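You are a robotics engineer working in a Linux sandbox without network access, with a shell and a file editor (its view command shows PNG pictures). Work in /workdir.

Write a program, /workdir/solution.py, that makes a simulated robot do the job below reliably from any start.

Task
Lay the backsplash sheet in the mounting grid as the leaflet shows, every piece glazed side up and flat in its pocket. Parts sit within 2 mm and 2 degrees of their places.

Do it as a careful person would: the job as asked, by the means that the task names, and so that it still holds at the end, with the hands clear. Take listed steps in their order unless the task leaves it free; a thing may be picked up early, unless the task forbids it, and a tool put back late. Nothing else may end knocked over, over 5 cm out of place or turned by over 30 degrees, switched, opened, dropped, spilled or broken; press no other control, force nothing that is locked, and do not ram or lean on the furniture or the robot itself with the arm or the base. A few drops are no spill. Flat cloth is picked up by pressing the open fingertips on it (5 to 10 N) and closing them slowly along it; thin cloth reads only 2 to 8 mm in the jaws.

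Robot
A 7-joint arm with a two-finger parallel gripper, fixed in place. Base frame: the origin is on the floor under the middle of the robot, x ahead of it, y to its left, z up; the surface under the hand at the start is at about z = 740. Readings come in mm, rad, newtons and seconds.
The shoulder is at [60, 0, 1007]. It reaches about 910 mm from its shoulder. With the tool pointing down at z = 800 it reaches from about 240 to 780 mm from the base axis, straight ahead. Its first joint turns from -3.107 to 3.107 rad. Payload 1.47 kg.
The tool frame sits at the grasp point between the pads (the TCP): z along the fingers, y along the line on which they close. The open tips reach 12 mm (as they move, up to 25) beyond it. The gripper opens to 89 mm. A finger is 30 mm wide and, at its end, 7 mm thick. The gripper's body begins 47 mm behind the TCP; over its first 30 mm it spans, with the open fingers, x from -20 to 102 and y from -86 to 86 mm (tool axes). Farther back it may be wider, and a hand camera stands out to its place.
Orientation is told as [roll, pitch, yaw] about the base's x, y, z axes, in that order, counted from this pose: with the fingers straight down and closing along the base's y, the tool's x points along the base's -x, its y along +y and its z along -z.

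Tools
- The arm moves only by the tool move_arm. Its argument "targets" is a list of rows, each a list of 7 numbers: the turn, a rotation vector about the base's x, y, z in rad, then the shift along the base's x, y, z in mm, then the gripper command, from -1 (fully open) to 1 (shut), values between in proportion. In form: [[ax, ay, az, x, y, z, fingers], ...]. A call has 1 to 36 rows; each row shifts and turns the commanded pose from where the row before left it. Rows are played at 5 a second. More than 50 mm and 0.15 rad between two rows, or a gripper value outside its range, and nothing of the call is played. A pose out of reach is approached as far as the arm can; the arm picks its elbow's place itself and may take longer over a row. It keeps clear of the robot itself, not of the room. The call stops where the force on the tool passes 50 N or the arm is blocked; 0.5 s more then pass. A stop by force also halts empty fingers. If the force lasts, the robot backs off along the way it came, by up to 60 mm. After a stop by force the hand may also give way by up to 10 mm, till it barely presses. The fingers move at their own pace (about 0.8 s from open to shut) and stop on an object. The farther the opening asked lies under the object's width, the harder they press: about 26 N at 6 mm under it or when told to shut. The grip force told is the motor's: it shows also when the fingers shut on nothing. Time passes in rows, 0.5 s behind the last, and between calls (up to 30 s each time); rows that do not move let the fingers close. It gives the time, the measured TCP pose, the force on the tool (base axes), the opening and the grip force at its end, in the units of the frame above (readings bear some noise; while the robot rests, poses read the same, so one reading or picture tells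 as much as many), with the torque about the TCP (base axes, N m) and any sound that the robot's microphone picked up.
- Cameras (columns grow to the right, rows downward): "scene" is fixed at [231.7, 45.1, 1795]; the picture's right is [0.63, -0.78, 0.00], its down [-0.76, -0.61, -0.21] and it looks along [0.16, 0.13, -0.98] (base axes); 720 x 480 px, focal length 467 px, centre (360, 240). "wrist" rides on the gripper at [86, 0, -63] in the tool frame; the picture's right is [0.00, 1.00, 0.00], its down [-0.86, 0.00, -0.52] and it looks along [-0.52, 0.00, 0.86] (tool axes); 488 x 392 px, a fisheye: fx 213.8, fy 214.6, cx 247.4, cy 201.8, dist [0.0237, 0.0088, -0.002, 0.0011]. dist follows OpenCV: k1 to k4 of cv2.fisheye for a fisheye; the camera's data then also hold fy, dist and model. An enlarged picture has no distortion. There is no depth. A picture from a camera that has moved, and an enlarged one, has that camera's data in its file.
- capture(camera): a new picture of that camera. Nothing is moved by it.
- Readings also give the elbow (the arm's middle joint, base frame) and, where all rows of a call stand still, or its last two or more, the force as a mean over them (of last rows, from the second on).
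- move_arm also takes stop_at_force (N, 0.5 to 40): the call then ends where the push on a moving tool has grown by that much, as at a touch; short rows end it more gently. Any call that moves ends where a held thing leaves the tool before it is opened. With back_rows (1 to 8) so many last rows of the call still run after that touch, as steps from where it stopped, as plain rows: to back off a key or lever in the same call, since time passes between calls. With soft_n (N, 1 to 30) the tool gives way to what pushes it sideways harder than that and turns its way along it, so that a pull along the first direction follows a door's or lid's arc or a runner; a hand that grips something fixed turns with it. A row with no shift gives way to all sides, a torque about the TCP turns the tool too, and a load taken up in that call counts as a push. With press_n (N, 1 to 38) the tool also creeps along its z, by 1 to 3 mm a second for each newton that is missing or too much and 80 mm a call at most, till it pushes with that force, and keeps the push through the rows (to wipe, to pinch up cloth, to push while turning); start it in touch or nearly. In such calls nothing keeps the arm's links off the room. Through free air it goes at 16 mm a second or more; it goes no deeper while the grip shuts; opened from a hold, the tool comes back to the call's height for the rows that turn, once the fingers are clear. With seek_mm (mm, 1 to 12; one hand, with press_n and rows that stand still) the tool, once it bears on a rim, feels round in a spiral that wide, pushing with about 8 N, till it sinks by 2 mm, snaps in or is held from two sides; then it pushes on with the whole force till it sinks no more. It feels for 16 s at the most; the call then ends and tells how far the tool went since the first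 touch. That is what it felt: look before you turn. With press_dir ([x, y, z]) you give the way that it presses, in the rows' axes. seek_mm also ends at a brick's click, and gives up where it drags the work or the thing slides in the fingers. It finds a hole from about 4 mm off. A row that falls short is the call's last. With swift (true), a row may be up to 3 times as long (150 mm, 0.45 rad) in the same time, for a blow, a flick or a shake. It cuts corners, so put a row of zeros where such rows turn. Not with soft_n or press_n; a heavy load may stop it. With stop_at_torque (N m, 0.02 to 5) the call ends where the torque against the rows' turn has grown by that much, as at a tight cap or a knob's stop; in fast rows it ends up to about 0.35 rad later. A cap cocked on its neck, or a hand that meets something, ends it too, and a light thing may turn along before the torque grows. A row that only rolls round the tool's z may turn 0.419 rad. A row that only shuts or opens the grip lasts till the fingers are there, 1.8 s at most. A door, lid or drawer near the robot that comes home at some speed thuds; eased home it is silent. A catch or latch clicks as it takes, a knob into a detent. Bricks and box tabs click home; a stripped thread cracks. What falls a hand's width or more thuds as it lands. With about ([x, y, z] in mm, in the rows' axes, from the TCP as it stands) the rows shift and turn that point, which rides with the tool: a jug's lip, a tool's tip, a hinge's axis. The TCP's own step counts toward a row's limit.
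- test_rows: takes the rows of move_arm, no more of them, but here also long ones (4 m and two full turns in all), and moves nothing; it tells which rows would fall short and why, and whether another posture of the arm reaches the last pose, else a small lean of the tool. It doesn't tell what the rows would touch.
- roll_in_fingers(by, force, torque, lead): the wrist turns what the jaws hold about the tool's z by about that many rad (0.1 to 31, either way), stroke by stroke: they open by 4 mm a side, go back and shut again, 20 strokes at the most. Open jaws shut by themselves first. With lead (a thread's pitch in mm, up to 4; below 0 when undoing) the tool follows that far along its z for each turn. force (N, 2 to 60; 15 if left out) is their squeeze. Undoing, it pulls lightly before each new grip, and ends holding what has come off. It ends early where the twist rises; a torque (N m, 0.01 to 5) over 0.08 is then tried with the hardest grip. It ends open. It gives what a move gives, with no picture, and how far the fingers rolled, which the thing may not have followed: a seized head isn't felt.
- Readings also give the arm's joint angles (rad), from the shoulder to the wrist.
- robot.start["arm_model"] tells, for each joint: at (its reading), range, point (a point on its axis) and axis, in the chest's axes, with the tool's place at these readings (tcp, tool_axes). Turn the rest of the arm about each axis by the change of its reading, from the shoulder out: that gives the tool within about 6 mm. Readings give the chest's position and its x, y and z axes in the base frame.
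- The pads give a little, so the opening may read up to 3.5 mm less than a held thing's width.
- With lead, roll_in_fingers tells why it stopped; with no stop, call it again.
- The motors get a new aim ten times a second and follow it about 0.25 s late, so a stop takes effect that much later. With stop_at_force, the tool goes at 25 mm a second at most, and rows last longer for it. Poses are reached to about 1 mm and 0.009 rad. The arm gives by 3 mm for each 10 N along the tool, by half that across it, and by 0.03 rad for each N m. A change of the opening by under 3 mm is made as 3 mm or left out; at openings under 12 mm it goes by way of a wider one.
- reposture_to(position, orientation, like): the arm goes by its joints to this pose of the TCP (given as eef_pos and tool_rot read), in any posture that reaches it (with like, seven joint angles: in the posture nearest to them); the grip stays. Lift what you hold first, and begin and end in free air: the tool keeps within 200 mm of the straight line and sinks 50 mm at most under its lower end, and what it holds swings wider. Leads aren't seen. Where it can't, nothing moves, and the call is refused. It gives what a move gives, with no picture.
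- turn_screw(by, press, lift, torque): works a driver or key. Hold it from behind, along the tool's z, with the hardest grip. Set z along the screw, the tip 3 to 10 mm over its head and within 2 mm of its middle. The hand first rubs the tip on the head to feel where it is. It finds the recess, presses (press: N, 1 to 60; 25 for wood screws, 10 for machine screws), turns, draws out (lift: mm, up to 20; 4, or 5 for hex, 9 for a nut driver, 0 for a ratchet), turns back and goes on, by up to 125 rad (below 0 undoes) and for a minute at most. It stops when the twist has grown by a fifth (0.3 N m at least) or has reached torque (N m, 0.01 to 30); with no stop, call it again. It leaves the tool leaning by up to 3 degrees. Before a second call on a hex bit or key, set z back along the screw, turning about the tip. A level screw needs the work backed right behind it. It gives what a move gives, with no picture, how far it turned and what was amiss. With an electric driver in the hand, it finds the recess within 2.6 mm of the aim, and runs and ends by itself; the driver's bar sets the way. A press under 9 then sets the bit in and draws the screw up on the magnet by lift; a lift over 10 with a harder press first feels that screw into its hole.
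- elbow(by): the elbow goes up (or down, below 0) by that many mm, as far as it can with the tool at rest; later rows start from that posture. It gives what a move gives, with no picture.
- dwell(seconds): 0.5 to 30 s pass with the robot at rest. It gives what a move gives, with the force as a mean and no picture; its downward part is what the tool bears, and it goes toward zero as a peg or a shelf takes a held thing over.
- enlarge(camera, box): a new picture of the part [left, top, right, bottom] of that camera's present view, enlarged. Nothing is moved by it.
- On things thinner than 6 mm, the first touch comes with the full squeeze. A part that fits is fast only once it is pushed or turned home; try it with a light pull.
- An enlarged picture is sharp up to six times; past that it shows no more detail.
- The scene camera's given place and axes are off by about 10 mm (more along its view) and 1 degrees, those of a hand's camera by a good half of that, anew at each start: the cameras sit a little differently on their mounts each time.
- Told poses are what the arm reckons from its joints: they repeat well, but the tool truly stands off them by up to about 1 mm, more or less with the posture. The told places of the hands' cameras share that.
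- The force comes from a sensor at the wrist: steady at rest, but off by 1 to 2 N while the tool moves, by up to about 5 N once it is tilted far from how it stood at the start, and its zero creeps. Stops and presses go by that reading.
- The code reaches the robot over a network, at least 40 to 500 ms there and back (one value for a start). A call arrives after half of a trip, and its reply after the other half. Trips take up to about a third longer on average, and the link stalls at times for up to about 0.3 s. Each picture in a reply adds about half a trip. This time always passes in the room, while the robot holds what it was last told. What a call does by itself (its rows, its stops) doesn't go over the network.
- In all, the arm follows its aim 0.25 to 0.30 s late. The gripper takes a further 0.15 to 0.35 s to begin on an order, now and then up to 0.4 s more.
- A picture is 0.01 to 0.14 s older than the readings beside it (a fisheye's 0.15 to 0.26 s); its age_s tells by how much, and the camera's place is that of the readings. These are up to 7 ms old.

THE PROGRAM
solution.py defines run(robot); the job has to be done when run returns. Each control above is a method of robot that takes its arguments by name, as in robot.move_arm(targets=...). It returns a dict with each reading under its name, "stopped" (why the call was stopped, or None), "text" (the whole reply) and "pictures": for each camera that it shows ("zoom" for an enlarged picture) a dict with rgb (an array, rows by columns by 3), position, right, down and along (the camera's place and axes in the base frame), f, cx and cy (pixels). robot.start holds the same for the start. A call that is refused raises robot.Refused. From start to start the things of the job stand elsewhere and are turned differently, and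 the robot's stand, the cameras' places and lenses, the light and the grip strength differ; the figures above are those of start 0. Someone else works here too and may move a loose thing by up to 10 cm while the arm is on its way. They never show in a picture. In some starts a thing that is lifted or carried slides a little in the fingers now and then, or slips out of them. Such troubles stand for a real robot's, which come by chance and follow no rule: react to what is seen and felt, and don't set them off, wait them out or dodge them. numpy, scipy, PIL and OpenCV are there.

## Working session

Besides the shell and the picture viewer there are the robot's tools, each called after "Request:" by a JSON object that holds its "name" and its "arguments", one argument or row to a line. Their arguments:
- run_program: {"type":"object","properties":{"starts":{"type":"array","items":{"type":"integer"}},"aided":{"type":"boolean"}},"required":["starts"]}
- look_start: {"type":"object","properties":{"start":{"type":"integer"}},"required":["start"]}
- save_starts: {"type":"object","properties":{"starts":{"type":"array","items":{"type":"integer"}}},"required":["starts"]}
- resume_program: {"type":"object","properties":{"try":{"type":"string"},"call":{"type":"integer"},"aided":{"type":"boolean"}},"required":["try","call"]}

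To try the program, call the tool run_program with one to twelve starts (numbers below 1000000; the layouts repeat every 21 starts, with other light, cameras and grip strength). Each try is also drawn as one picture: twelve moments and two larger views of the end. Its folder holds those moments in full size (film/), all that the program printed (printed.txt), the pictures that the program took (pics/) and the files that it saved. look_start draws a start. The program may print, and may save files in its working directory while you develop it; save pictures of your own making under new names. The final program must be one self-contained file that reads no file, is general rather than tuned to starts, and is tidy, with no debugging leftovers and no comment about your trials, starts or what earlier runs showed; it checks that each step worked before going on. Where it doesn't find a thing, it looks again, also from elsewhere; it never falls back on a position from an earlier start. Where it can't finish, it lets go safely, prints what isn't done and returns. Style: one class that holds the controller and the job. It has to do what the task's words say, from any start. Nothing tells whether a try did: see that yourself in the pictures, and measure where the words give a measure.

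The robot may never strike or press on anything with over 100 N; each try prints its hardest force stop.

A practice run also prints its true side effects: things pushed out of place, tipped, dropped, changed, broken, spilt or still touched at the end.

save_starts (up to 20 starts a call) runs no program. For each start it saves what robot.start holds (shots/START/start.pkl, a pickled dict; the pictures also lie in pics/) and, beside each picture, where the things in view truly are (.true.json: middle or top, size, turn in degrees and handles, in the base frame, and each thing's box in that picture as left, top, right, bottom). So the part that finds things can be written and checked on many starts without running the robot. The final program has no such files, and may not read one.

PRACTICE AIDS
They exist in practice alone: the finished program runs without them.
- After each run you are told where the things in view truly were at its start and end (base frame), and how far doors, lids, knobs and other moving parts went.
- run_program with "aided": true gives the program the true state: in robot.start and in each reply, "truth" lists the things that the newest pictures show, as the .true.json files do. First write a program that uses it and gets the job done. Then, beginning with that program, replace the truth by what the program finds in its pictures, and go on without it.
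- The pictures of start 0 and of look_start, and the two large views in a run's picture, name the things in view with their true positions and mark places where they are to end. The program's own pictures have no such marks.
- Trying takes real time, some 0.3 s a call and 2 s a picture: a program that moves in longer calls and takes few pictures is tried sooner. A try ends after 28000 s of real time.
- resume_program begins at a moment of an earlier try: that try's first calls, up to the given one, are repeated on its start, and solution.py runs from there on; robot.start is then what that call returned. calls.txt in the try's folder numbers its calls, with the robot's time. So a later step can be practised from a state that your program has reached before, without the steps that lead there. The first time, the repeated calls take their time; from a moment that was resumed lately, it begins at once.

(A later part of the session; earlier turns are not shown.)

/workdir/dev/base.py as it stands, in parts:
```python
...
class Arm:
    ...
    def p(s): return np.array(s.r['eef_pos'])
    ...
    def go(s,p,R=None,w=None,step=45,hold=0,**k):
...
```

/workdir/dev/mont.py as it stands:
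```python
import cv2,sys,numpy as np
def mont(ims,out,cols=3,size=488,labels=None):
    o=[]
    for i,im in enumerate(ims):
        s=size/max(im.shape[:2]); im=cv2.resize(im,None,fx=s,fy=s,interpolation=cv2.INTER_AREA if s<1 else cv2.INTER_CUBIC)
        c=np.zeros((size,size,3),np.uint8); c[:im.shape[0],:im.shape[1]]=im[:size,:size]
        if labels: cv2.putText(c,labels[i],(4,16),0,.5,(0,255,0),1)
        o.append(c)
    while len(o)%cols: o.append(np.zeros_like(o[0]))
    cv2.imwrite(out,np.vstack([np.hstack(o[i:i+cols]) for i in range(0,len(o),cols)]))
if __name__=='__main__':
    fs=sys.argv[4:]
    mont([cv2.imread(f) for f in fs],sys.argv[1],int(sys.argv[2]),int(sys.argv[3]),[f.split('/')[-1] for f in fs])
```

View /workdir/runs/006_start1/film.png

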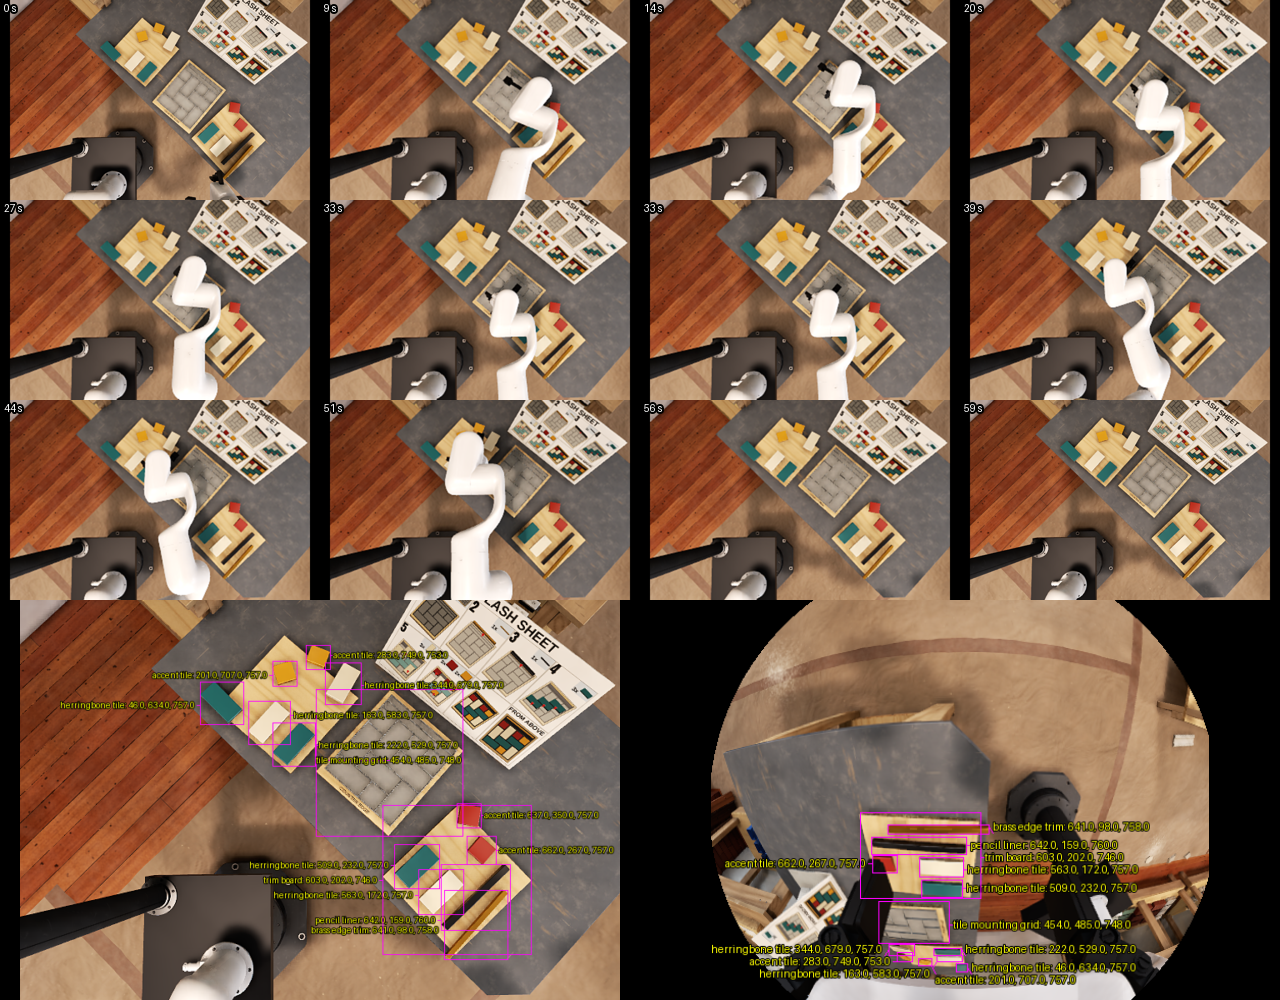

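```bash
cd /workdir; cat runs/006_start1/calls.txt | tr '\n' ';' | cut -c1-1500; ls runs/006_start1; cat dev/base.py > solution.py; cat >> solution.py <<'E'
def run(robot):
    a=Arm(robot)
    print(robot.start['text'])
    print(a.go([222,529,850])['text'])
    print(a.go([222,529,850])['text'])
E
```

```text
1 1.2 s move_arm;2 4.2 s move_arm;3 4.4 s capture;4 4.8 s enlarge;5 8.5 s move_arm;6 8.8 s capture;7 9.2 s enlarge;8 10.9 s move_arm;9 11.1 s capture;10 11.5 s enlarge;11 13.3 s move_arm;12 13.6 s capture;13 14.0 s enlarge;14 16.1 s move_arm;15 16.3 s capture;16 16.7 s enlarge;17 20.4 s move_arm;18 20.7 s capture;19 21.1 s enlarge;20 22.8 s move_arm;21 23.0 s capture;22 23.4 s enlarge;23 27.1 s move_arm;24 27.3 s capture;25 27.7 s enlarge;26 29.4 s move_arm;27 29.7 s capture;28 30.1 s enlarge;29 33.4 s move_arm;30 35.1 s move_arm;31 35.4 s capture;32 35.7 s enlarge;33 36.1 s enlarge;34 36.6 s enlarge;35 38.0 s move_arm;36 39.2 s move_arm;37 40.2 s move_arm;38 40.5 s capture;39 40.9 s enlarge;40 42.2 s move_arm;41 43.1 s move_arm;42 44.1 s move_arm;43 44.4 s capture;44 44.8 s enlarge;45 46.0 s move_arm;46 47.6 s move_arm;47 48.6 s move_arm;48 48.9 s capture;49 49.3 s enlarge;50 50.6 s move_arm;51 54.5 s move_arm;52 56.3 s move_arm;53 56.6 s capture;54 57.0 s enlarge;55 58.4 s move_arm;
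calls.txt
film
film.png
log.pkl
pics
printed.txt
solution.py
```

Request:
{"name": "resume_program", "arguments": {
  "try": "runs/006_start1",
  "call": 35
}}

```text
start 1: the program ran to its end; ended at 40 s after 2 calls; force stops 0; side effects: none; picture: runs/007_start1/film.png
truly, at the start (base frame, mm): tile mounting grid middle [424.0, 409.0, 748.0], turned -42.0 degrees; herringbone tile middle [222.0, 529.0, 757.0], turned 48.0 degrees; herringbone tile middle [163.0, 583.0, 757.0], turned 48.0 degrees; herringbone tile middle [46.0, 634.0, 757.0], turned -46.0 degrees; herringbone tile middle [344.0, 679.0, 757.0], turned 61.0 degrees; herringbone tile middle [509.0, 232.0, 757.0], turned 42.0 degrees; herringbone tile middle [563.0, 172.0, 757.0], turned 42.0 degrees; accent tile middle [283.0, 749.0, 753.0], turned -20.0 degrees; accent tile middle [637.0, 350.0, 757.0], turned -101.0 degrees; accent tile middle [662.0, 267.0, 757.0], turned -133.0 degrees; accent tile middle [201.0, 707.0, 757.0], turned 17.0 degrees; pencil liner middle [642.0, 159.0, 760.0], turned 42.0 degrees; brass edge trim middle [641.0, 98.0, 758.0], turned -134.0 degrees; trim board middle [603.0, 202.0, 746.0], turned -48.0 degrees
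truly, at the end (base frame, mm): tile mounting grid middle [454.0, 485.0, 748.0], turned -43.0 degrees; herringbone tile middle [222.0, 529.0, 757.0], turned 48.0 degrees; herringbone tile middle [163.0, 583.0, 757.0], turned 48.0 degrees; herringbone tile middle [46.0, 634.0, 757.0], turned -46.0 degrees; herringbone tile middle [344.0, 679.0, 757.0], turned 61.0 degrees; herringbone tile middle [509.0, 232.0, 757.0], turned 42.0 degrees; herringbone tile middle [563.0, 172.0, 757.0], turned 42.0 degrees; accent tile middle [283.0, 749.0, 753.0], turned -20.0 degrees; accent tile middle [637.0, 350.0, 757.0], turned -101.0 degrees; accent tile middle [662.0, 267.0, 757.0], turned -133.0 degrees; accent tile middle [201.0, 707.0, 757.0], turned 17.0 degrees; pencil liner middle [642.0, 159.0, 760.0], turned 42.0 degrees; brass edge trim middle [641.0, 98.0, 758.0], turned -134.0 degrees; tile board middle [207.0, 632.0, 746.0], turned -42.0 degrees; backsplash leaflet middle [648.0, 670.0, 873.0], turned -41.0 degrees; trim board middle [603.0, 202.0, 746.0], turned -48.0 degrees
time_s: 38.0
eef_pos: [293.8, 417.8, 851.2]
tool_rot: [0.005, 0.002, -2.309]
force: [0.0, -0.4, 0.2]
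wrist_torque: [0.04, 0.0, 0.02]
opening: 88.8
grasp_force: 0.0
joint angles: [2.929, -1.014, -1.602, 2.082, -1.089, 1.288, 0.956]
elbow: [315.2, -2.1, 1159.9]
joints allow a turn about the tool's z of: [2.269, -4.014]
chest position: [0.0, 0.1, 1007.2]
chest axes: [[1.0, 0.0, 0.0], [0.0, 1.0, 0.0], [0.0, 0.0, 1.0]]
go [222. 529. 850.] err [ 50.7 -77.6   1. ] [1. 1. 0.] F [-0.5, 0.6, 0.5] open 88.8 0.0  t 39.0 q7 1.033
time_s: 39.0
eef_pos: [272.7, 451.4, 851.0]
tool_rot: [0.003, 0.002, -2.309]
force: [-0.5, 0.6, 0.5]
wrist_torque: [-0.05, -0.06, 0.02]
opening: 88.8
grasp_force: 0.0
joint angles: [3.063, -1.105, -1.597, 1.995, -1.152, 1.367, 1.033]
elbow: [326.1, 32.0, 1137.0]
out of reach, approached as far as the arm can: row 1 (row 1: joint 1 at its end (1 is at the shoulder); short by 5.0 mm and 0.0 rad)
joints allow a turn about the tool's z of: [1.92, -4.014]
chest position: [-0.1, 0.1, 1007.2]
chest axes: [[1.0, -0.0001, 0.0001], [0.0001, 1.0, -0.0001], [-0.0001, 0.0001, 1.0]]
go [222. 529. 850.] err [ 50.7 -77.5   0.4] [3. 1. 2.] F [-0.3, 0.0, 0.2] open 88.8 0.0  t 40.0 q7 1.033
time_s: 40.0
eef_pos: [272.7, 451.5, 850.4]
tool_rot: [0.002, 0.004, -2.307]
force: [-0.3, 0.0, 0.2]
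mean force: [-0.31, 0.03, 0.19]
wrist_torque: [0.0, -0.04, 0.01]
opening: 88.8
grasp_force: 0.0
joint angles: [3.06, -1.107, -1.597, 1.998, -1.155, 1.361, 1.033]
elbow: [325.9, 31.1, 1136.9]
joints allow a turn about the tool's z of: [1.92, -4.014]
chest position: [0.0, 0.1, 1007.2]
chest axes: [[1.0, 0.0, 0.0], [0.0, 1.0, 0.0], [0.0, 0.0, 1.0]]
```

```bash
cd /workdir; python3 - <<'E'
import pickle,cv2,sys
sys.path.insert(0,'dev')
from mont import mont
L=pickle.load(open('runs/006_start1/log.pkl','rb'))
print([(i,l['tag']) for i,l in enumerate(L)])
idx=[4,5,16,17,18,19,20,21,22]
mont([L[i]['pic']['rgb'][...,::-1] for i in idx],'tmp/a.png',3,488,[str(i) for i in idx])
E
```

```text
[(0, 'grid'), (1, 'grid'), (2, 'grid'), (3, 'grid'), (4, 'grid'), (5, 'grid'), (6, 'grid'), (7, 'grid'), (8, 'grid'), (9, 'grid'), (10, 'grid'), (11, 'grid'), (12, 'grid'), (13, 'grid'), (14, 'grid'), (15, 'grid'), (16, 'grid'), (17, 'grid'), (18, 'rib'), (19, 'rib'), (20, 'rib'), (21, 'rib'), (22, 'herringbone'), (23, 'herringbone'), (24, 'herringbone'), (25, 'herringbone'), (26, 'accent'), (27, 'accent'), (28, 'liner'), (29, 'liner')]
```

View /workdir/tmp/a.png

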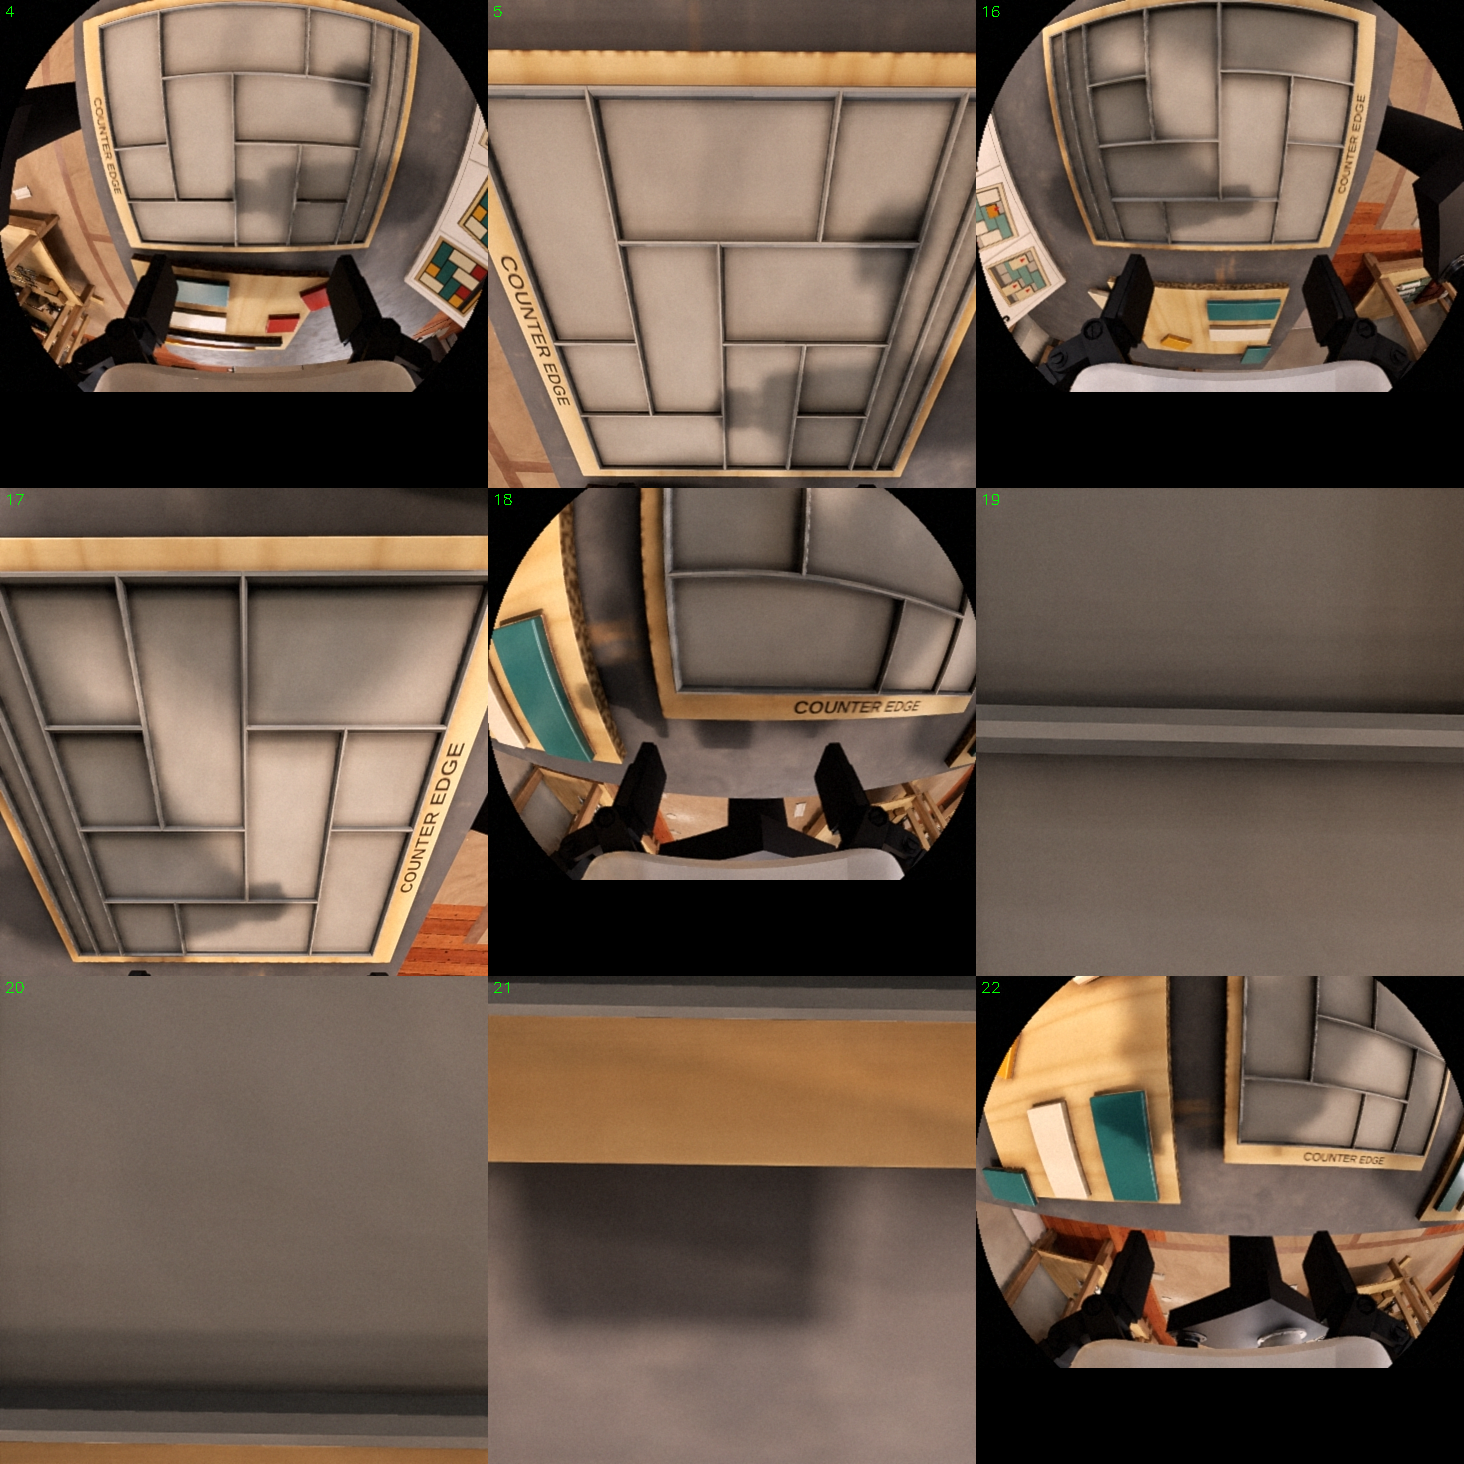

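```bash
cd /workdir; cat > dev/cam.py <<'E'
import numpy as np, cv2
from scipy.spatial.transform import Rotation as Rot
from scipy.ndimage import map_coordinates
def rv(v): return Rot.from_rotvec(v).as_matrix()
def rz(a): return rv([0,0,a])
class Cam:
    def __init__(s,pic,corr=np.zeros(6)):
        s.pic=pic; s.rgb=pic['rgb']
        A=np.array([pic['right'],pic['down'],pic['along']]).T
        u,_,v=np.linalg.svd(A); s.A0=u@v; s.p0=np.array(pic['position'],float)
        s.set(corr)
    def set(s,c):
        s.A=s.A0@rv(c[3:]); s.p=s.p0+s.A0@c[:3]
    def proj(s,P):
        q=(np.asarray(P)-s.p)@s.A; pic=s.pic
        if 'dist' in pic:
            r=np.hypot(q[...,0],q[...,1])+1e-9; t=np.arctan2(r,q[...,2]); k=pic['dist']; t2=t*t
            m=t*(1+t2*(k[0]+t2*(k[1]+t2*(k[2]+t2*k[3]))))/r
        else: m=1/np.maximum(q[...,2],1e-3)
        return np.stack([pic['f']*q[...,0]*m+pic['cx']-.5,pic.get('fy',pic['f'])*q[...,1]*m+pic['cy']-.5],-1)
    def sample(s,P):
        uv=s.proj(P).astype(np.float32)
        return cv2.remap(s.rgb,uv[...,0],uv[...,1],cv2.INTER_CUBIC)
def ortho(cam,G,g,z,xr,yr,res):
    X,Y=np.meshgrid(np.arange(*xr,res),np.arange(*yr,-res))
    P=np.stack([X,Y,X*0],-1)@G.T+np.array([g[0],g[1],z])
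    return cam.sample(P)
E
python3 - <<'E'
import pickle,sys
sys.path.insert(0,'dev')
from cam import *
from mont import mont
L=pickle.load(open('runs/006_start1/log.pkl','rb'))
G=rz(np.radians(-42)); g=[424,409]
ims=[ortho(Cam(L[i]['pic']),G,g,757,(-150,150),(150,-150),.4)[...,::-1] for i in (2,3,10,14)]
mont(ims,'tmp/a.png',2,750)
c=Cam(L[19]['pic']); print({k:v for k,v in c.pic.items() if k!='rgb'})
col=c.rgb[205:280,240:248].mean((1,2)); print(np.round(col))
for d in (0,1): print(c.proj(np.array([c.p[0],c.p[1],757])+d*rz(np.radians(-42))@[0,-1,0]))
E
```

```text
{'position': array([350.7, 481.8, 838.9]), 'right': array([ 0.74  , -0.6725,  0.0053]), 'down': array([-0.5772, -0.6312,  0.518 ]), 'along': array([-0.3451, -0.3865, -0.8554]), 'f': 969.2, 'cx': 246.1, 'cy': 823.9, 'age_s': 0.189}
[ 61.  59.  56.  51.  48.  46.  47.  45.  44.  45.  44.  42.  41.  41.
  38.  35.  62.  87.  85.  82.  83.  82.  82.  85.  84.  82.  84.  82.
  84.  84.  82.  78.  91. 103. 105. 104. 104. 106. 106. 104. 103. 104.
 105. 104. 106. 106. 106. 106. 102.  73.  60.  64.  64.  65.  65.  64.
  65.  64.  64.  64.  64.  63.  63.  66.  51.  40.  41.  43.  45.  47.
  48.  51.  52.  55.  55.]
[239.61666923 236.38614293]
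[239.72325476 252.44249462]
```

View /workdir/tmp/a.png

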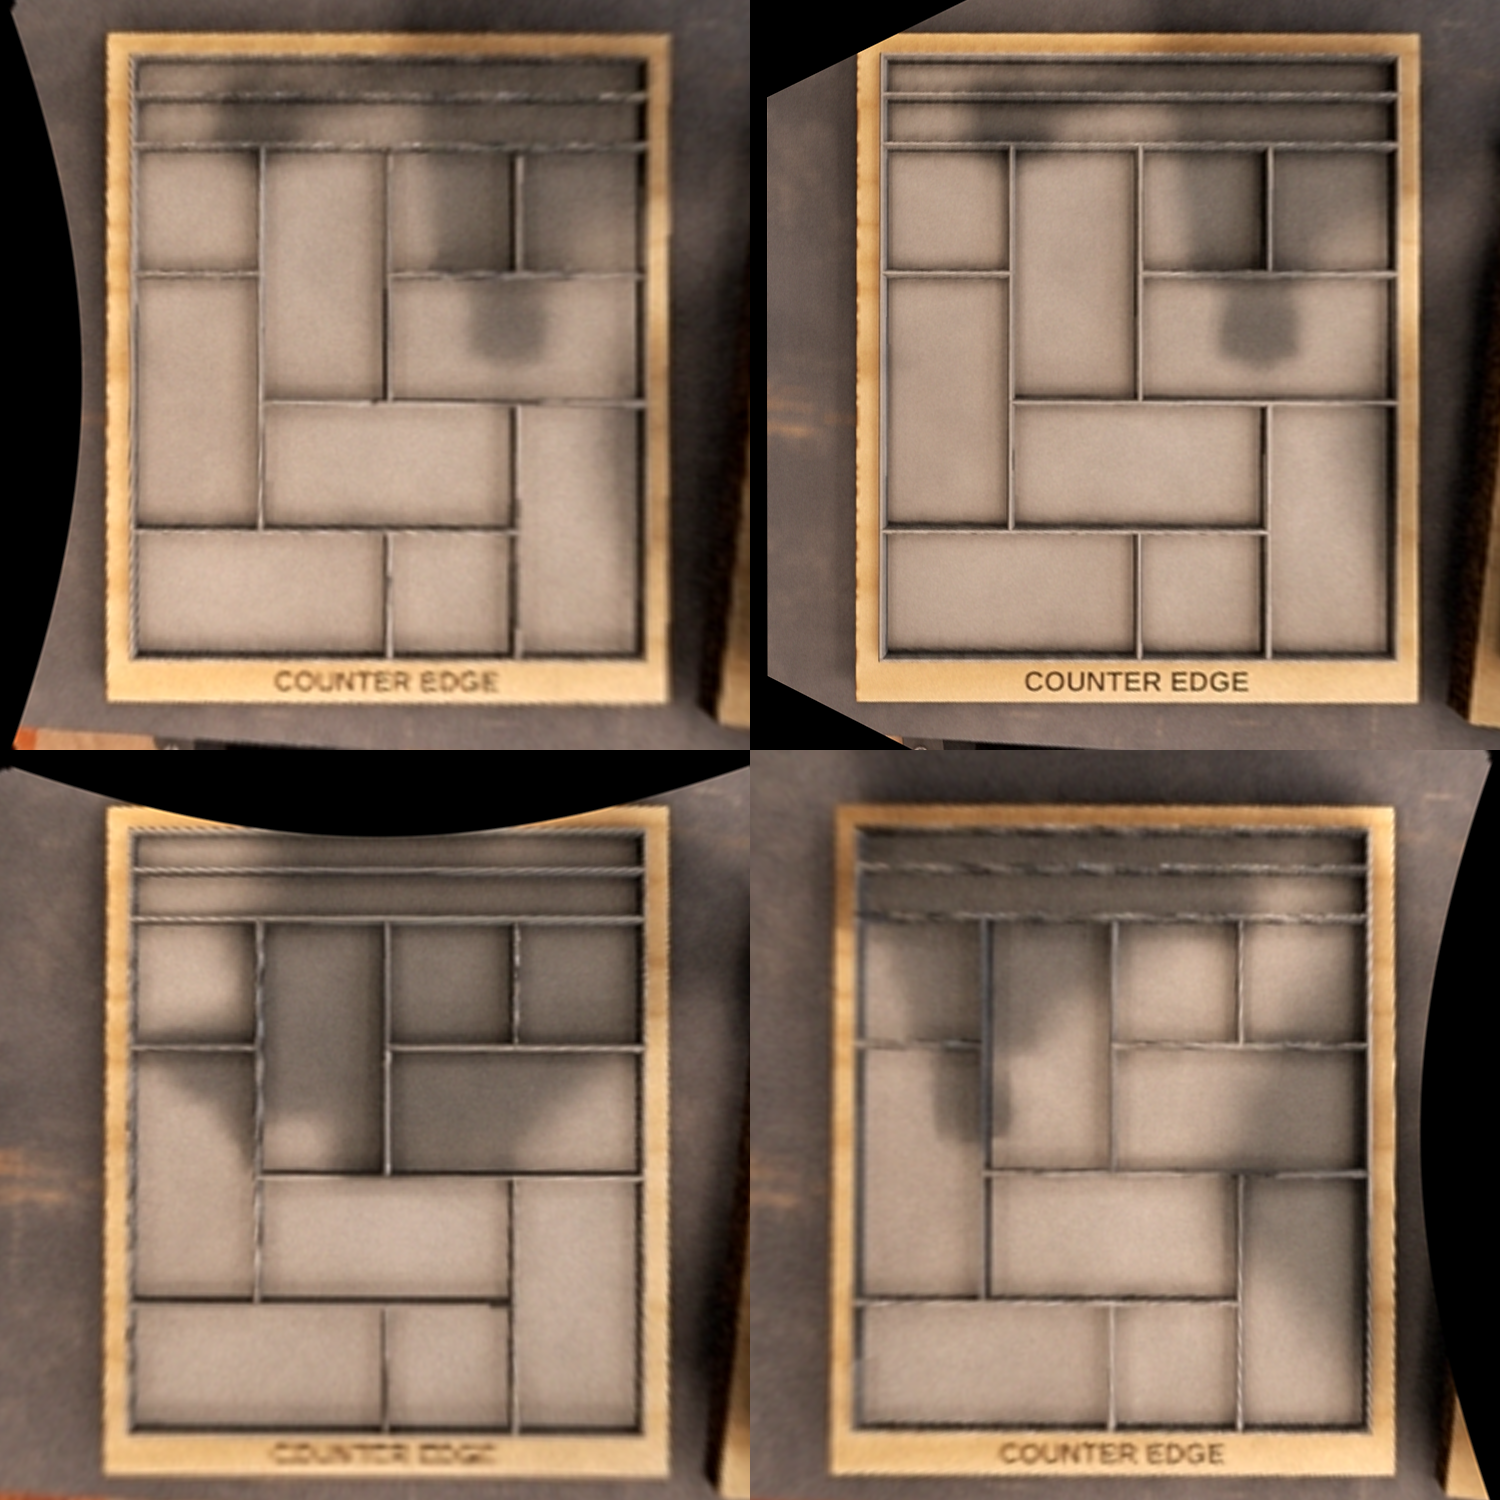

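```bash
cd /workdir; cat > dev/base.py <<'E'
import numpy as np, cv2, pickle, time
from scipy.spatial.transform import Rotation as Rot
R0=np.diag([-1.,1,-1])
def rv(v): return Rot.from_rotvec(v).as_matrix()
def rz(a): return rv([0,0,a])
def wrap(a): return (a+np.pi)%(2*np.pi)-np.pi
SH=np.array([60.,0,1007])
def az(p): return np.arctan2(p[1]-SH[1],p[0]-SH[0])
def split(p,R):
    z=R[:,2]; c=np.cross([0,0,-1.],z); s=np.linalg.norm(c)
    lean=c/max(s,1e-9)*np.arctan2(s,-z[2])
    F=rv(-lean)@R@R0; h=np.arctan2(F[1,0],F[0,0]); mid=az(p)-np.pi
    return np.r_[p,lean,mid+wrap(h-mid)]
def join(v): return rv(v[3:6])@rz(v[6])@R0
def tip(w): return np.sqrt(55**2-(w/2-9)**2)-30
def proj(pic,P):
    A=np.array([pic['right'],pic['down'],pic['along']]).T
    q=(np.asarray(P)-pic['position'])@A
    r=np.hypot(q[...,0],q[...,1])+1e-9; t=np.arctan2(r,q[...,2]); k=pic['dist']; t2=t*t
    m=t*(1+t2*(k[0]+t2*(k[1]+t2*(k[2]+t2*k[3]))))/r
    return np.stack([pic['f']*q[...,0]*m+pic['cx'],pic['fy']*q[...,1]*m+pic['cy']],-1)
class Arm:
    def __init__(s,robot):
        s.robot=robot; s.r=robot.start; s.g=1-s.r['opening']/44.6; s.log=[]; s.g=float(np.clip(s.g,-1,1))
        if s.r['grasp_force']>5: s.g=1.
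        s.cp=s.p; s.cR=s.R
        s.lens=dict(f=213.8,fy=214.6,cx=247.4,cy=201.8,dist=[0.0237,0.0088,-0.002,0.0011])
    @property
    def p(s): return np.array(s.r['eef_pos'])
    @property
    def R(s): return Rot.from_euler('xyz',s.r['tool_rot']).as_matrix()@R0
    def rows(s,rows,**k):
        s.r=s.robot.move_arm(targets=[[float(v) for v in r] for r in rows],**k)
        return s.r
    def posture(s,p,R):
        p=np.array(p,float); v=split(p,R); a=az(p); out=np.array([np.cos(a),np.sin(a),0])
        z=R[:,2]; u=out-z*(out@z); u/=np.linalg.norm(u)
        w=p-247*z-76*u-SH; r=np.hypot(w[0],w[1]); d=min(np.linalg.norm(w),648)
        g=np.arccos((297.7**2+351.2**2-d*d)/(2*297.7*351.2))
        b=np.arccos((297.7**2+d*d-351.2**2)/(2*297.7*d))
        q2=np.arctan2(r,w[2])-b-0.177; q4=np.pi+.4-g
        like=[a,q2,0,q4,0,np.pi-q2-q4-np.arcsin(out@z),a-np.pi-v[6]]
        s.r=s.robot.reposture_to(position=[float(x) for x in p],orientation=[float(x) for x in Rot.from_matrix(R@R0).as_euler('xyz')],like=[float(x) for x in like])
        s.cp=p; s.cR=R
        print('posture',np.round(like,2),s.r['joint angles'],np.round(s.p-p,1),s.r['time_s'])
    def go(s,p,R=None,w=None,step=45,hold=0,**k):
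        if w is not None: s.g=float(np.clip(1-w/44.6,-1,1))
        if R is None: R=s.cR
        p=np.array(p,float); d=p-s.cp
        A=split(s.cp,s.cR); B=split(p,R)
        n=int(max(1,np.ceil(np.linalg.norm(d)/step),np.ceil((np.linalg.norm((B-A)[3:6])+abs((B-A)[6]))/0.14)))
        Rs=[join(A+(B-A)*i/n) for i in range(n+1)]
        rows=[[*Rot.from_matrix(Rs[i+1]@Rs[i].T).as_rotvec(),*(d/n),s.g] for i in range(n)]+[[0]*6+[s.g]]*hold
        for i in range(0,len(rows),36):
            s.rows(rows[i:i+36],**k)
            if s.r['stopped'] or 'out of reach' in s.r['text']: break
        if 'out of reach' in s.r['text']:
            print(s.r['text']); s.cp=s.p; s.cR=s.R
        elif s.r['stopped']:
            L=np.linalg.norm(d)
            s.cp=s.cp+d/L*((s.p-s.cp)@d/L) if L>0 else s.p; s.cR=R
        else: s.cp=p; s.cR=R
        e=s.p-p; er=Rot.from_matrix(s.R@R.T).as_rotvec()
        print('go',np.round(p,1),'err',np.round(e,1),np.round(er*1000),'F',s.r['force'],'open',s.r['opening'],s.r['grasp_force'],(s.r['stopped'] or '')[:60],'t',s.r['time_s'],'q',np.round(s.r['joint angles'],1)[[0,2,4,6]])
        return s.r
    def keep(s,rep,key,tag):
        z=rep['pictures'][key]
        s.log.append(dict(tag=tag,pic=z,truth=rep.get('truth'),r={k:v for k,v in s.r.items() if k not in('pictures','text')}))
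        return z
    def zoom(s,box,cam='wrist',tag=''):
        return s.keep(s.robot.enlarge(camera=cam,box=[int(b) for b in box]),'zoom',tag)
    def zoom_on(s,P,tag=''):
        R=s.R; pic=dict(s.lens,position=s.p+R@[86,0,-63],right=R@[0,1,0],down=R@[-.857,0,-.515],along=R@[-.515,0,.857])
        uv=proj(pic,P); lo=np.maximum(uv.min(0),0); hi=np.minimum(uv.max(0),[488,392])
        return s.zoom([*lo,*hi],tag=tag)
    def cap(s,cam='wrist',tag=''):
        return s.keep(s.robot.capture(camera=cam),cam,tag)
    def save(s): pickle.dump(s.log,open('log.pkl','wb'))
    def view_pose(s,c,heading,lean):
        F=rz(heading)@R0; R=F@rv([0,lean,0]); return np.array(c)-R@[86,0,-63],R
def truth(robot,name):
    return [t for t in robot.start['truth'] if name in t['name']]
E
cat dev/base.py > solution.py; cat >> solution.py <<'E'
def run(robot):
    a=Arm(robot)
    a0=az(a.p); out=np.array([np.cos(a0),np.sin(a0),0])
    p,R=a.view_pose(SH*[1,1,0]+540*out+[0,0,1180],a0-np.pi,.2)
    a.posture(p,R)
    a.cap(tag='over')
    t=[t for t in a.log[-1]['truth']+robot.start['truth'] if 'grid' in t['name']][0]; g=np.array(t['centre']); g[2]=0; gy=np.radians(t['yaw'])
    G=rz(gy)
    for x in (300,0,-300):
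        c=g+G@[x,10,1110]
        p,R=a.view_pose(c,gy-np.pi/2,.2)
        a.go(p,R,hold=1)
        if x==0: a.cap(tag='mid')
        a.zoom([120,0,375,235],tag='survey')
    for h,lean in ((0,.1),(-np.pi/2,.1),(-np.pi,.1)):
        p,R=a.view_pose(g+[0,0,1000],gy+h,lean)
        a.go(p,R,hold=1)
        a.zoom([135,0,360,225],tag='calib')
    a.save()
E
```

```text
(no output)
```

Request:
{"name": "run_program", "arguments": {
  "starts": [1],
  "aided": true
}}

```text
start 1: the program ran to its end; ended at 25 s after 15 calls; force stops 0; side effects: none; picture: runs/008_start1/film.png
truly, at the start (base frame, mm): tile mounting grid middle [424.0, 409.0, 748.0], turned -42.0 degrees; herringbone tile middle [222.0, 529.0, 757.0], turned 48.0 degrees; herringbone tile middle [163.0, 583.0, 757.0], turned 48.0 degrees; herringbone tile middle [46.0, 634.0, 757.0], turned -46.0 degrees; herringbone tile middle [344.0, 679.0, 757.0], turned 61.0 degrees; herringbone tile middle [509.0, 232.0, 757.0], turned 42.0 degrees; herringbone tile middle [563.0, 172.0, 757.0], turned 42.0 degrees; accent tile middle [283.0, 749.0, 753.0], turned -20.0 degrees; accent tile middle [637.0, 350.0, 757.0], turned -101.0 degrees; accent tile middle [662.0, 267.0, 757.0], turned -133.0 degrees; accent tile middle [201.0, 707.0, 757.0], turned 17.0 degrees; pencil liner middle [642.0, 159.0, 760.0], turned 42.0 degrees; brass edge trim middle [641.0, 98.0, 758.0], turned -134.0 degrees; trim board middle [603.0, 202.0, 746.0], turned -48.0 degrees
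truly, at the end (base frame, mm): tile mounting grid middle [424.0, 409.0, 748.0], turned -42.0 degrees; herringbone tile middle [222.0, 529.0, 757.0], turned 48.0 degrees; herringbone tile middle [163.0, 583.0, 757.0], turned 48.0 degrees; herringbone tile middle [46.0, 634.0, 757.0], turned -46.0 degrees; herringbone tile middle [344.0, 679.0, 757.0], turned 61.0 degrees; herringbone tile middle [509.0, 232.0, 757.0], turned 42.0 degrees; herringbone tile middle [563.0, 172.0, 757.0], turned 42.0 degrees; accent tile middle [283.0, 749.0, 753.0], turned -20.0 degrees; accent tile middle [637.0, 350.0, 757.0], turned -101.0 degrees; accent tile middle [662.0, 267.0, 757.0], turned -133.0 degrees; accent tile middle [201.0, 707.0, 757.0], turned 17.0 degrees; pencil liner middle [642.0, 159.0, 760.0], turned 42.0 degrees; brass edge trim middle [641.0, 98.0, 758.0], turned -134.0 degrees; tile board middle [207.0, 632.0, 746.0], turned -42.0 degrees; backsplash leaflet middle [648.0, 670.0, 873.0], turned -41.0 degrees; trim board middle [603.0, 202.0, 746.0], turned -48.0 degrees
posture [ 0.12 -0.2   0.    1.92  0.    1.21  0.  ] [0.12, -0.195, 0.003, 1.923, -0.003, 1.215, 0.003] [ 0.2  0.4 -0.4] 3.6
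go [ 605.6  162.4 1031.2] err [0.1 0.  0.2] [ 1. -1.  2.] F [0.2, 0.0, 0.2] open 88.8 0.0  t 6.4 q [ 0.2  0.1  0.1 -0.6]
go [ 382.7  363.1 1031.2] err [-0.2  0.3  0.3] [-2. -1. -1.] F [-0.1, -0.3, 0.3] open 88.8 0.1  t 9.1 q [ 0.5  0.4  0.1 -0. ]
go [ 159.7  563.8 1031.2] err [-0.1  0.5 -0.2] [-2. -1. -1.] F [0.0, -0.1, 0.0] open 88.8 0.1  t 12.3 q [ 0.8  0.7 -0.3  0.8]
go [482.9 356.  928.7] err [ 0.9  0.1 -0.2] [ 2. -3. -0.] F [-0.1, -0.1, 0.1] open 88.8 0.1  t 16.4 q [ 0.2  0.6 -0.1 -1.6]
go [371.  350.1 928.7] err [ 1.4 -0.6 -0.6] [ 1. -1. -2.] F [0.0, -0.4, 0.3] open 88.8 0.0  t 20.3 q [ 0.3  0.5  0.  -0. ]
go [365.1 462.  928.7] err [ 0.3 -0.3 -0.4] [ 1.  1. -2.] F [0.1, -0.2, -0.3] open 88.8 0.0  t 24.2 q [ 0.6  0.4 -0.3  1.9]
```

```bash
cd /workdir; cat dev/base.py > solution.py; cat >> solution.py <<'E'
def run(robot):
    a=Arm(robot)
    R=rz(np.radians(49+180))@R0
    a.posture([521,328,1000],R)
    for name,c,yaw,W,H,L in (('red',(521,328),49,48,10,48),('cream',(506,187),49,48,10,100),('liner',(586,184),49,16,16,204),):
        R=rz(np.radians(yaw+180))@R0; c=np.array([*c,0.])
        a.go(c+[0,0,860],R,w=W+12)
        p,_=a.view_pose(c+[0,0,900],np.radians(yaw+180),0)
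        a.go(p,hold=1)
        box=np.array([[x,y,0] for x in (-L/2-8,L/2+8) for y in (-32,32)])@R.T
        a.zoom_on(box+c+[0,0,760],tag=name+' nadir')
        a.go(c+[0,0,800],hold=1)
        a.zoom_on(box+c+[0,0,757],tag=name+' above')
        a.go(c+[0,0,752+tip(W+12)+5])
        a.go(c+[0,0,752+tip(W+12)-4],step=1,stop_at_force=2)
        zb=a.p[2]-tip(a.r['opening']); print('board z',zb)
        a.go(c+[0,0,zb+H-3.5+tip(W)],hold=1)
        a.go(a.cp,w=W-8,hold=4)
        a.go(a.cp+[0,0,25],step=10,hold=2)
        hb=a.p+a.R@[0,0,24]
        a.cap(tag=name+' held')
        a.zoom_on(box+hb,tag=name+' held')
        a.zoom_on(np.array([[L/2+x,y,24+z] for x in(-8,8) for y in (W/2-12,W/2+4) for z in (-6,6)])@a.R.T+a.p,tag=name+' corner')
        a.zoom_on(np.array([[x,y,22] for x in(-18,18) for y in (W/2-8,W/2+10)])@a.R.T+a.p,tag=name+' finger')
        p0=a.cp.copy()
        a.go(p0+[-60,60,0]); a.go(p0,hold=1)
        a.zoom_on(box+hb,tag=name+' held2')
        a.go(a.cp-[0,0,20],step=10)
        a.go(a.cp-[0,0,10],step=1,stop_at_force=2)
        a.go(a.cp,w=W+8,hold=3)
        a.go(a.cp+[0,0,70])
    a.go(a.cp+[0,0,50],w=0)
    c=np.array([144,797,0.]); A=az(c); out=np.array([np.cos(A),np.sin(A),0])
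    R=rz(A-np.pi)@R0@rv([0,.42,0])
    low=np.array([-15,0,tip(0)])
    tgt=c-out*12
    a.go(tgt+[0,0,850]-R@low,R)
    a.go(tgt+[0,0,780]-R@low,R)
    a.cap(tag='drag0'); a.zoom([100,100,400,400-8],tag='drag0')
    a.go(tgt+[0,0,755]-R@low,R,step=1.5,stop_at_force=4)
    print('low',a.p+a.R@low)
    a.go(a.cp-[0,0,.8],hold=1)
    a.cap(tag='drag1')
    for i in range(3):
        a.go(a.cp-out*20,step=4)
    a.cap(tag='drag2')
    a.go(a.cp+[0,0,50])
    a.cap(tag='drag3')
    a.save()
E
```

```text
(no output)
```

Request:
{"name": "run_program", "arguments": {
  "starts": [7],
  "aided": true
}}

```text
start 7: the program ran to its end; ended at 114 s after 78 calls; force stops 0; side effects: none; picture: runs/009_start7/film.png
truly, at the start (base frame, mm): tile mounting grid middle [348.0, 436.0, 748.0], turned -45.0 degrees; herringbone tile middle [138.0, 516.0, 757.0], turned 46.0 degrees; herringbone tile middle [65.0, 560.0, 757.0], turned 54.0 degrees; herringbone tile middle [2.0, 658.0, 757.0], turned -35.0 degrees; herringbone tile middle [229.0, 611.0, 757.0], turned 46.0 degrees; herringbone tile middle [445.0, 239.0, 757.0], turned 49.0 degrees; herringbone tile middle [506.0, 187.0, 757.0], turned 49.0 degrees; accent tile middle [141.0, 627.0, 757.0], turned 97.0 degrees; accent tile middle [521.0, 328.0, 757.0], turned 49.0 degrees; accent tile middle [582.0, 276.0, 757.0], turned 49.0 degrees; accent tile middle [144.0, 797.0, 753.0], turned -30.0 degrees; pencil liner middle [586.0, 184.0, 760.0], turned 49.0 degrees; brass edge trim middle [612.0, 356.0, 746.0], turned -45.0 degrees; trim board middle [542.0, 221.0, 746.0], turned -41.0 degrees
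truly, at the end (base frame, mm): tile mounting grid middle [348.0, 436.0, 748.0], turned -45.0 degrees; herringbone tile middle [2.0, 658.0, 757.0], turned -35.0 degrees; herringbone tile middle [229.0, 611.0, 757.0], turned 46.0 degrees; herringbone tile middle [445.0, 239.0, 757.0], turned 49.0 degrees; herringbone tile middle [505.0, 186.0, 757.0], turned 49.0 degrees; accent tile middle [141.0, 627.0, 757.0], turned 97.0 degrees; accent tile middle [522.0, 329.0, 757.0], turned 49.0 degrees; accent tile middle [582.0, 276.0, 757.0], turned 49.0 degrees; accent tile middle [140.0, 740.0, 757.0], turned -30.0 degrees; pencil liner middle [586.0, 184.0, 760.0], turned 49.0 degrees; brass edge trim middle [612.0, 356.0, 746.0], turned -45.0 degrees; tile board middle [126.0, 619.0, 746.0], turned -44.0 degrees; backsplash leaflet middle [533.0, 655.0, 873.0], turned -36.0 degrees
n 28.3 0.1 stopped in row 7: the force on the tool changed by as much a t 70.9 q [ 0.3  0.  -0.  -0.5]
board z 752.0416444731948
go [586.  184.  789.5] err [-0.7 -0.3  0.2] [-1. -2.  1.] F [-0.2, -0.1, 0.1] open 28.3 0.1  t 72.3 q [ 0.3  0.  -0.  -0.5]
go [586.  184.  789.5] err [-0.8 -0.5  0.2] [0. 0. 0.] F [-0.3, -0.2, 0.2] open 16.1 18.4  t 74.8 q [ 0.3  0.  -0.  -0.5]
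go [586.  184.  814.5] err [-0.3 -0.3  0.1] [0. 0. 0.] F [0.2, 0.0, -1.0] open 16.1 19.2  t 76.7 q [ 0.3  0.  -0.  -0.5]
go [526.  244.  814.5] err [-0.2  0.  -0.1] [0. 0. 1.] F [-0.2, 0.3, -1.2] open 16.1 18.4  t 80.5 q [ 0.4  0.  -0.  -0.4]
go [586.  184.  814.5] err [ 0.  -0.9 -0.3] [0. 0. 0.] F [-0.1, 0.3, -0.8] open 16.1 18.3  t 82.3 q [ 0.3  0.  -0.  -0.5]
go [586.  184.  794.5] err [-0.3 -0.6 -0.2] [0. 0. 0.] F [-0.1, 0.1, -0.8] open 16.1 19.4  t 84.3 q [ 0.3  0.  -0.  -0.5]
go [586.  184.  784.5] err [ 0.  -0.3  5.3] [0. 0. 1.] F [-0.5, -0.1, 0.5] open 16.1 19.4 stopped in row 7: the force on the tool changed by as much a t 86.6 q [ 0.3  0.  -0.  -0.5]
go [586.  184.  789.8] err [-0.1 -0.3  0. ] [0. 0. 0.] F [-0.1, 0.1, 0.2] open 23.6 0.0  t 88.6 q [ 0.3  0.  -0.  -0.5]
go [586.  184.  859.8] err [-1.  -0.4  0.2] [ 0. -3.  1.] F [-0.5, 0.0, -0.3] open 23.6 0.0  t 90.0 q [ 0.3  0.  -0.  -0.5]
go [586.  184.  909.8] err [ 0.1 -0.4  0.2] [ 2. -1.  1.] F [0.0, 0.1, -0.1] open 0.0 22.9  t 91.3 q [ 0.3  0.  -0.  -0.5]
go [143.1 788.8 878.3] err [ 0.6 -0.  -0.9] [-6. -1. -0.] F [1.2, 0.3, 0.8] open 0.0 22.8  t 95.7 q [ 1.3  0.3 -0.3  0.1]
go [143.1 788.8 808.3] err [-0.9  0.9 -0.4] [ 1. -3.  1.] F [0.6, 0.2, 0.8] open 0.0 22.8  t 97.0 q [ 1.3  0.3 -0.3  0.1]
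go [143.1 788.8 783.3] err [-0.6  0.9  6.2] [ 4. -3. -0.] F [-0.1, 0.4, 1.1] open 0.0 22.8 stopped in row 16: the force on the tool changed by as much  t 102.5 q [ 1.3  0.3 -0.3  0.2]
low [142.18840188 786.02088626 761.21840463]
go [143.1 788.8 788.7] err [-1.3 -0.1  1.2] [ 6. -3. -0.] F [-0.3, 0.3, 3.1] open 0.0 22.7  t 103.8 q [ 1.3  0.3 -0.3  0.2]
go [141.  769.  788.7] err [-0.4  0.6  1.4] [ 8. -3. -0.] F [-0.1, 1.7, 4.0] open 0.0 21.8  t 106.6 q [ 1.3  0.3 -0.4  0.2]
go [138.9 749.1 788.7] err [-1.3  0.6  1.4] [ 6. -2. -1.] F [-0.9, 1.3, 3.5] open 0.0 21.9  t 108.8 q [ 1.3  0.2 -0.4  0.2]
go [136.9 729.2 788.7] err [-0.2  0.9  1.4] [ 8. -3. -1.] F [-0.4, 1.9, 3.8] open 0.0 22.0  t 111.1 q [ 1.3  0.2 -0.4  0.2]
go [136.9 729.2 838.7] err [0.2 0.5 0.3] [ 4. -4. -1.] F [0.1, 0.1, 0.6] open 0.0 22.7  t 113.1 q [ 1.3  0.3 -0.4  0.2]
```

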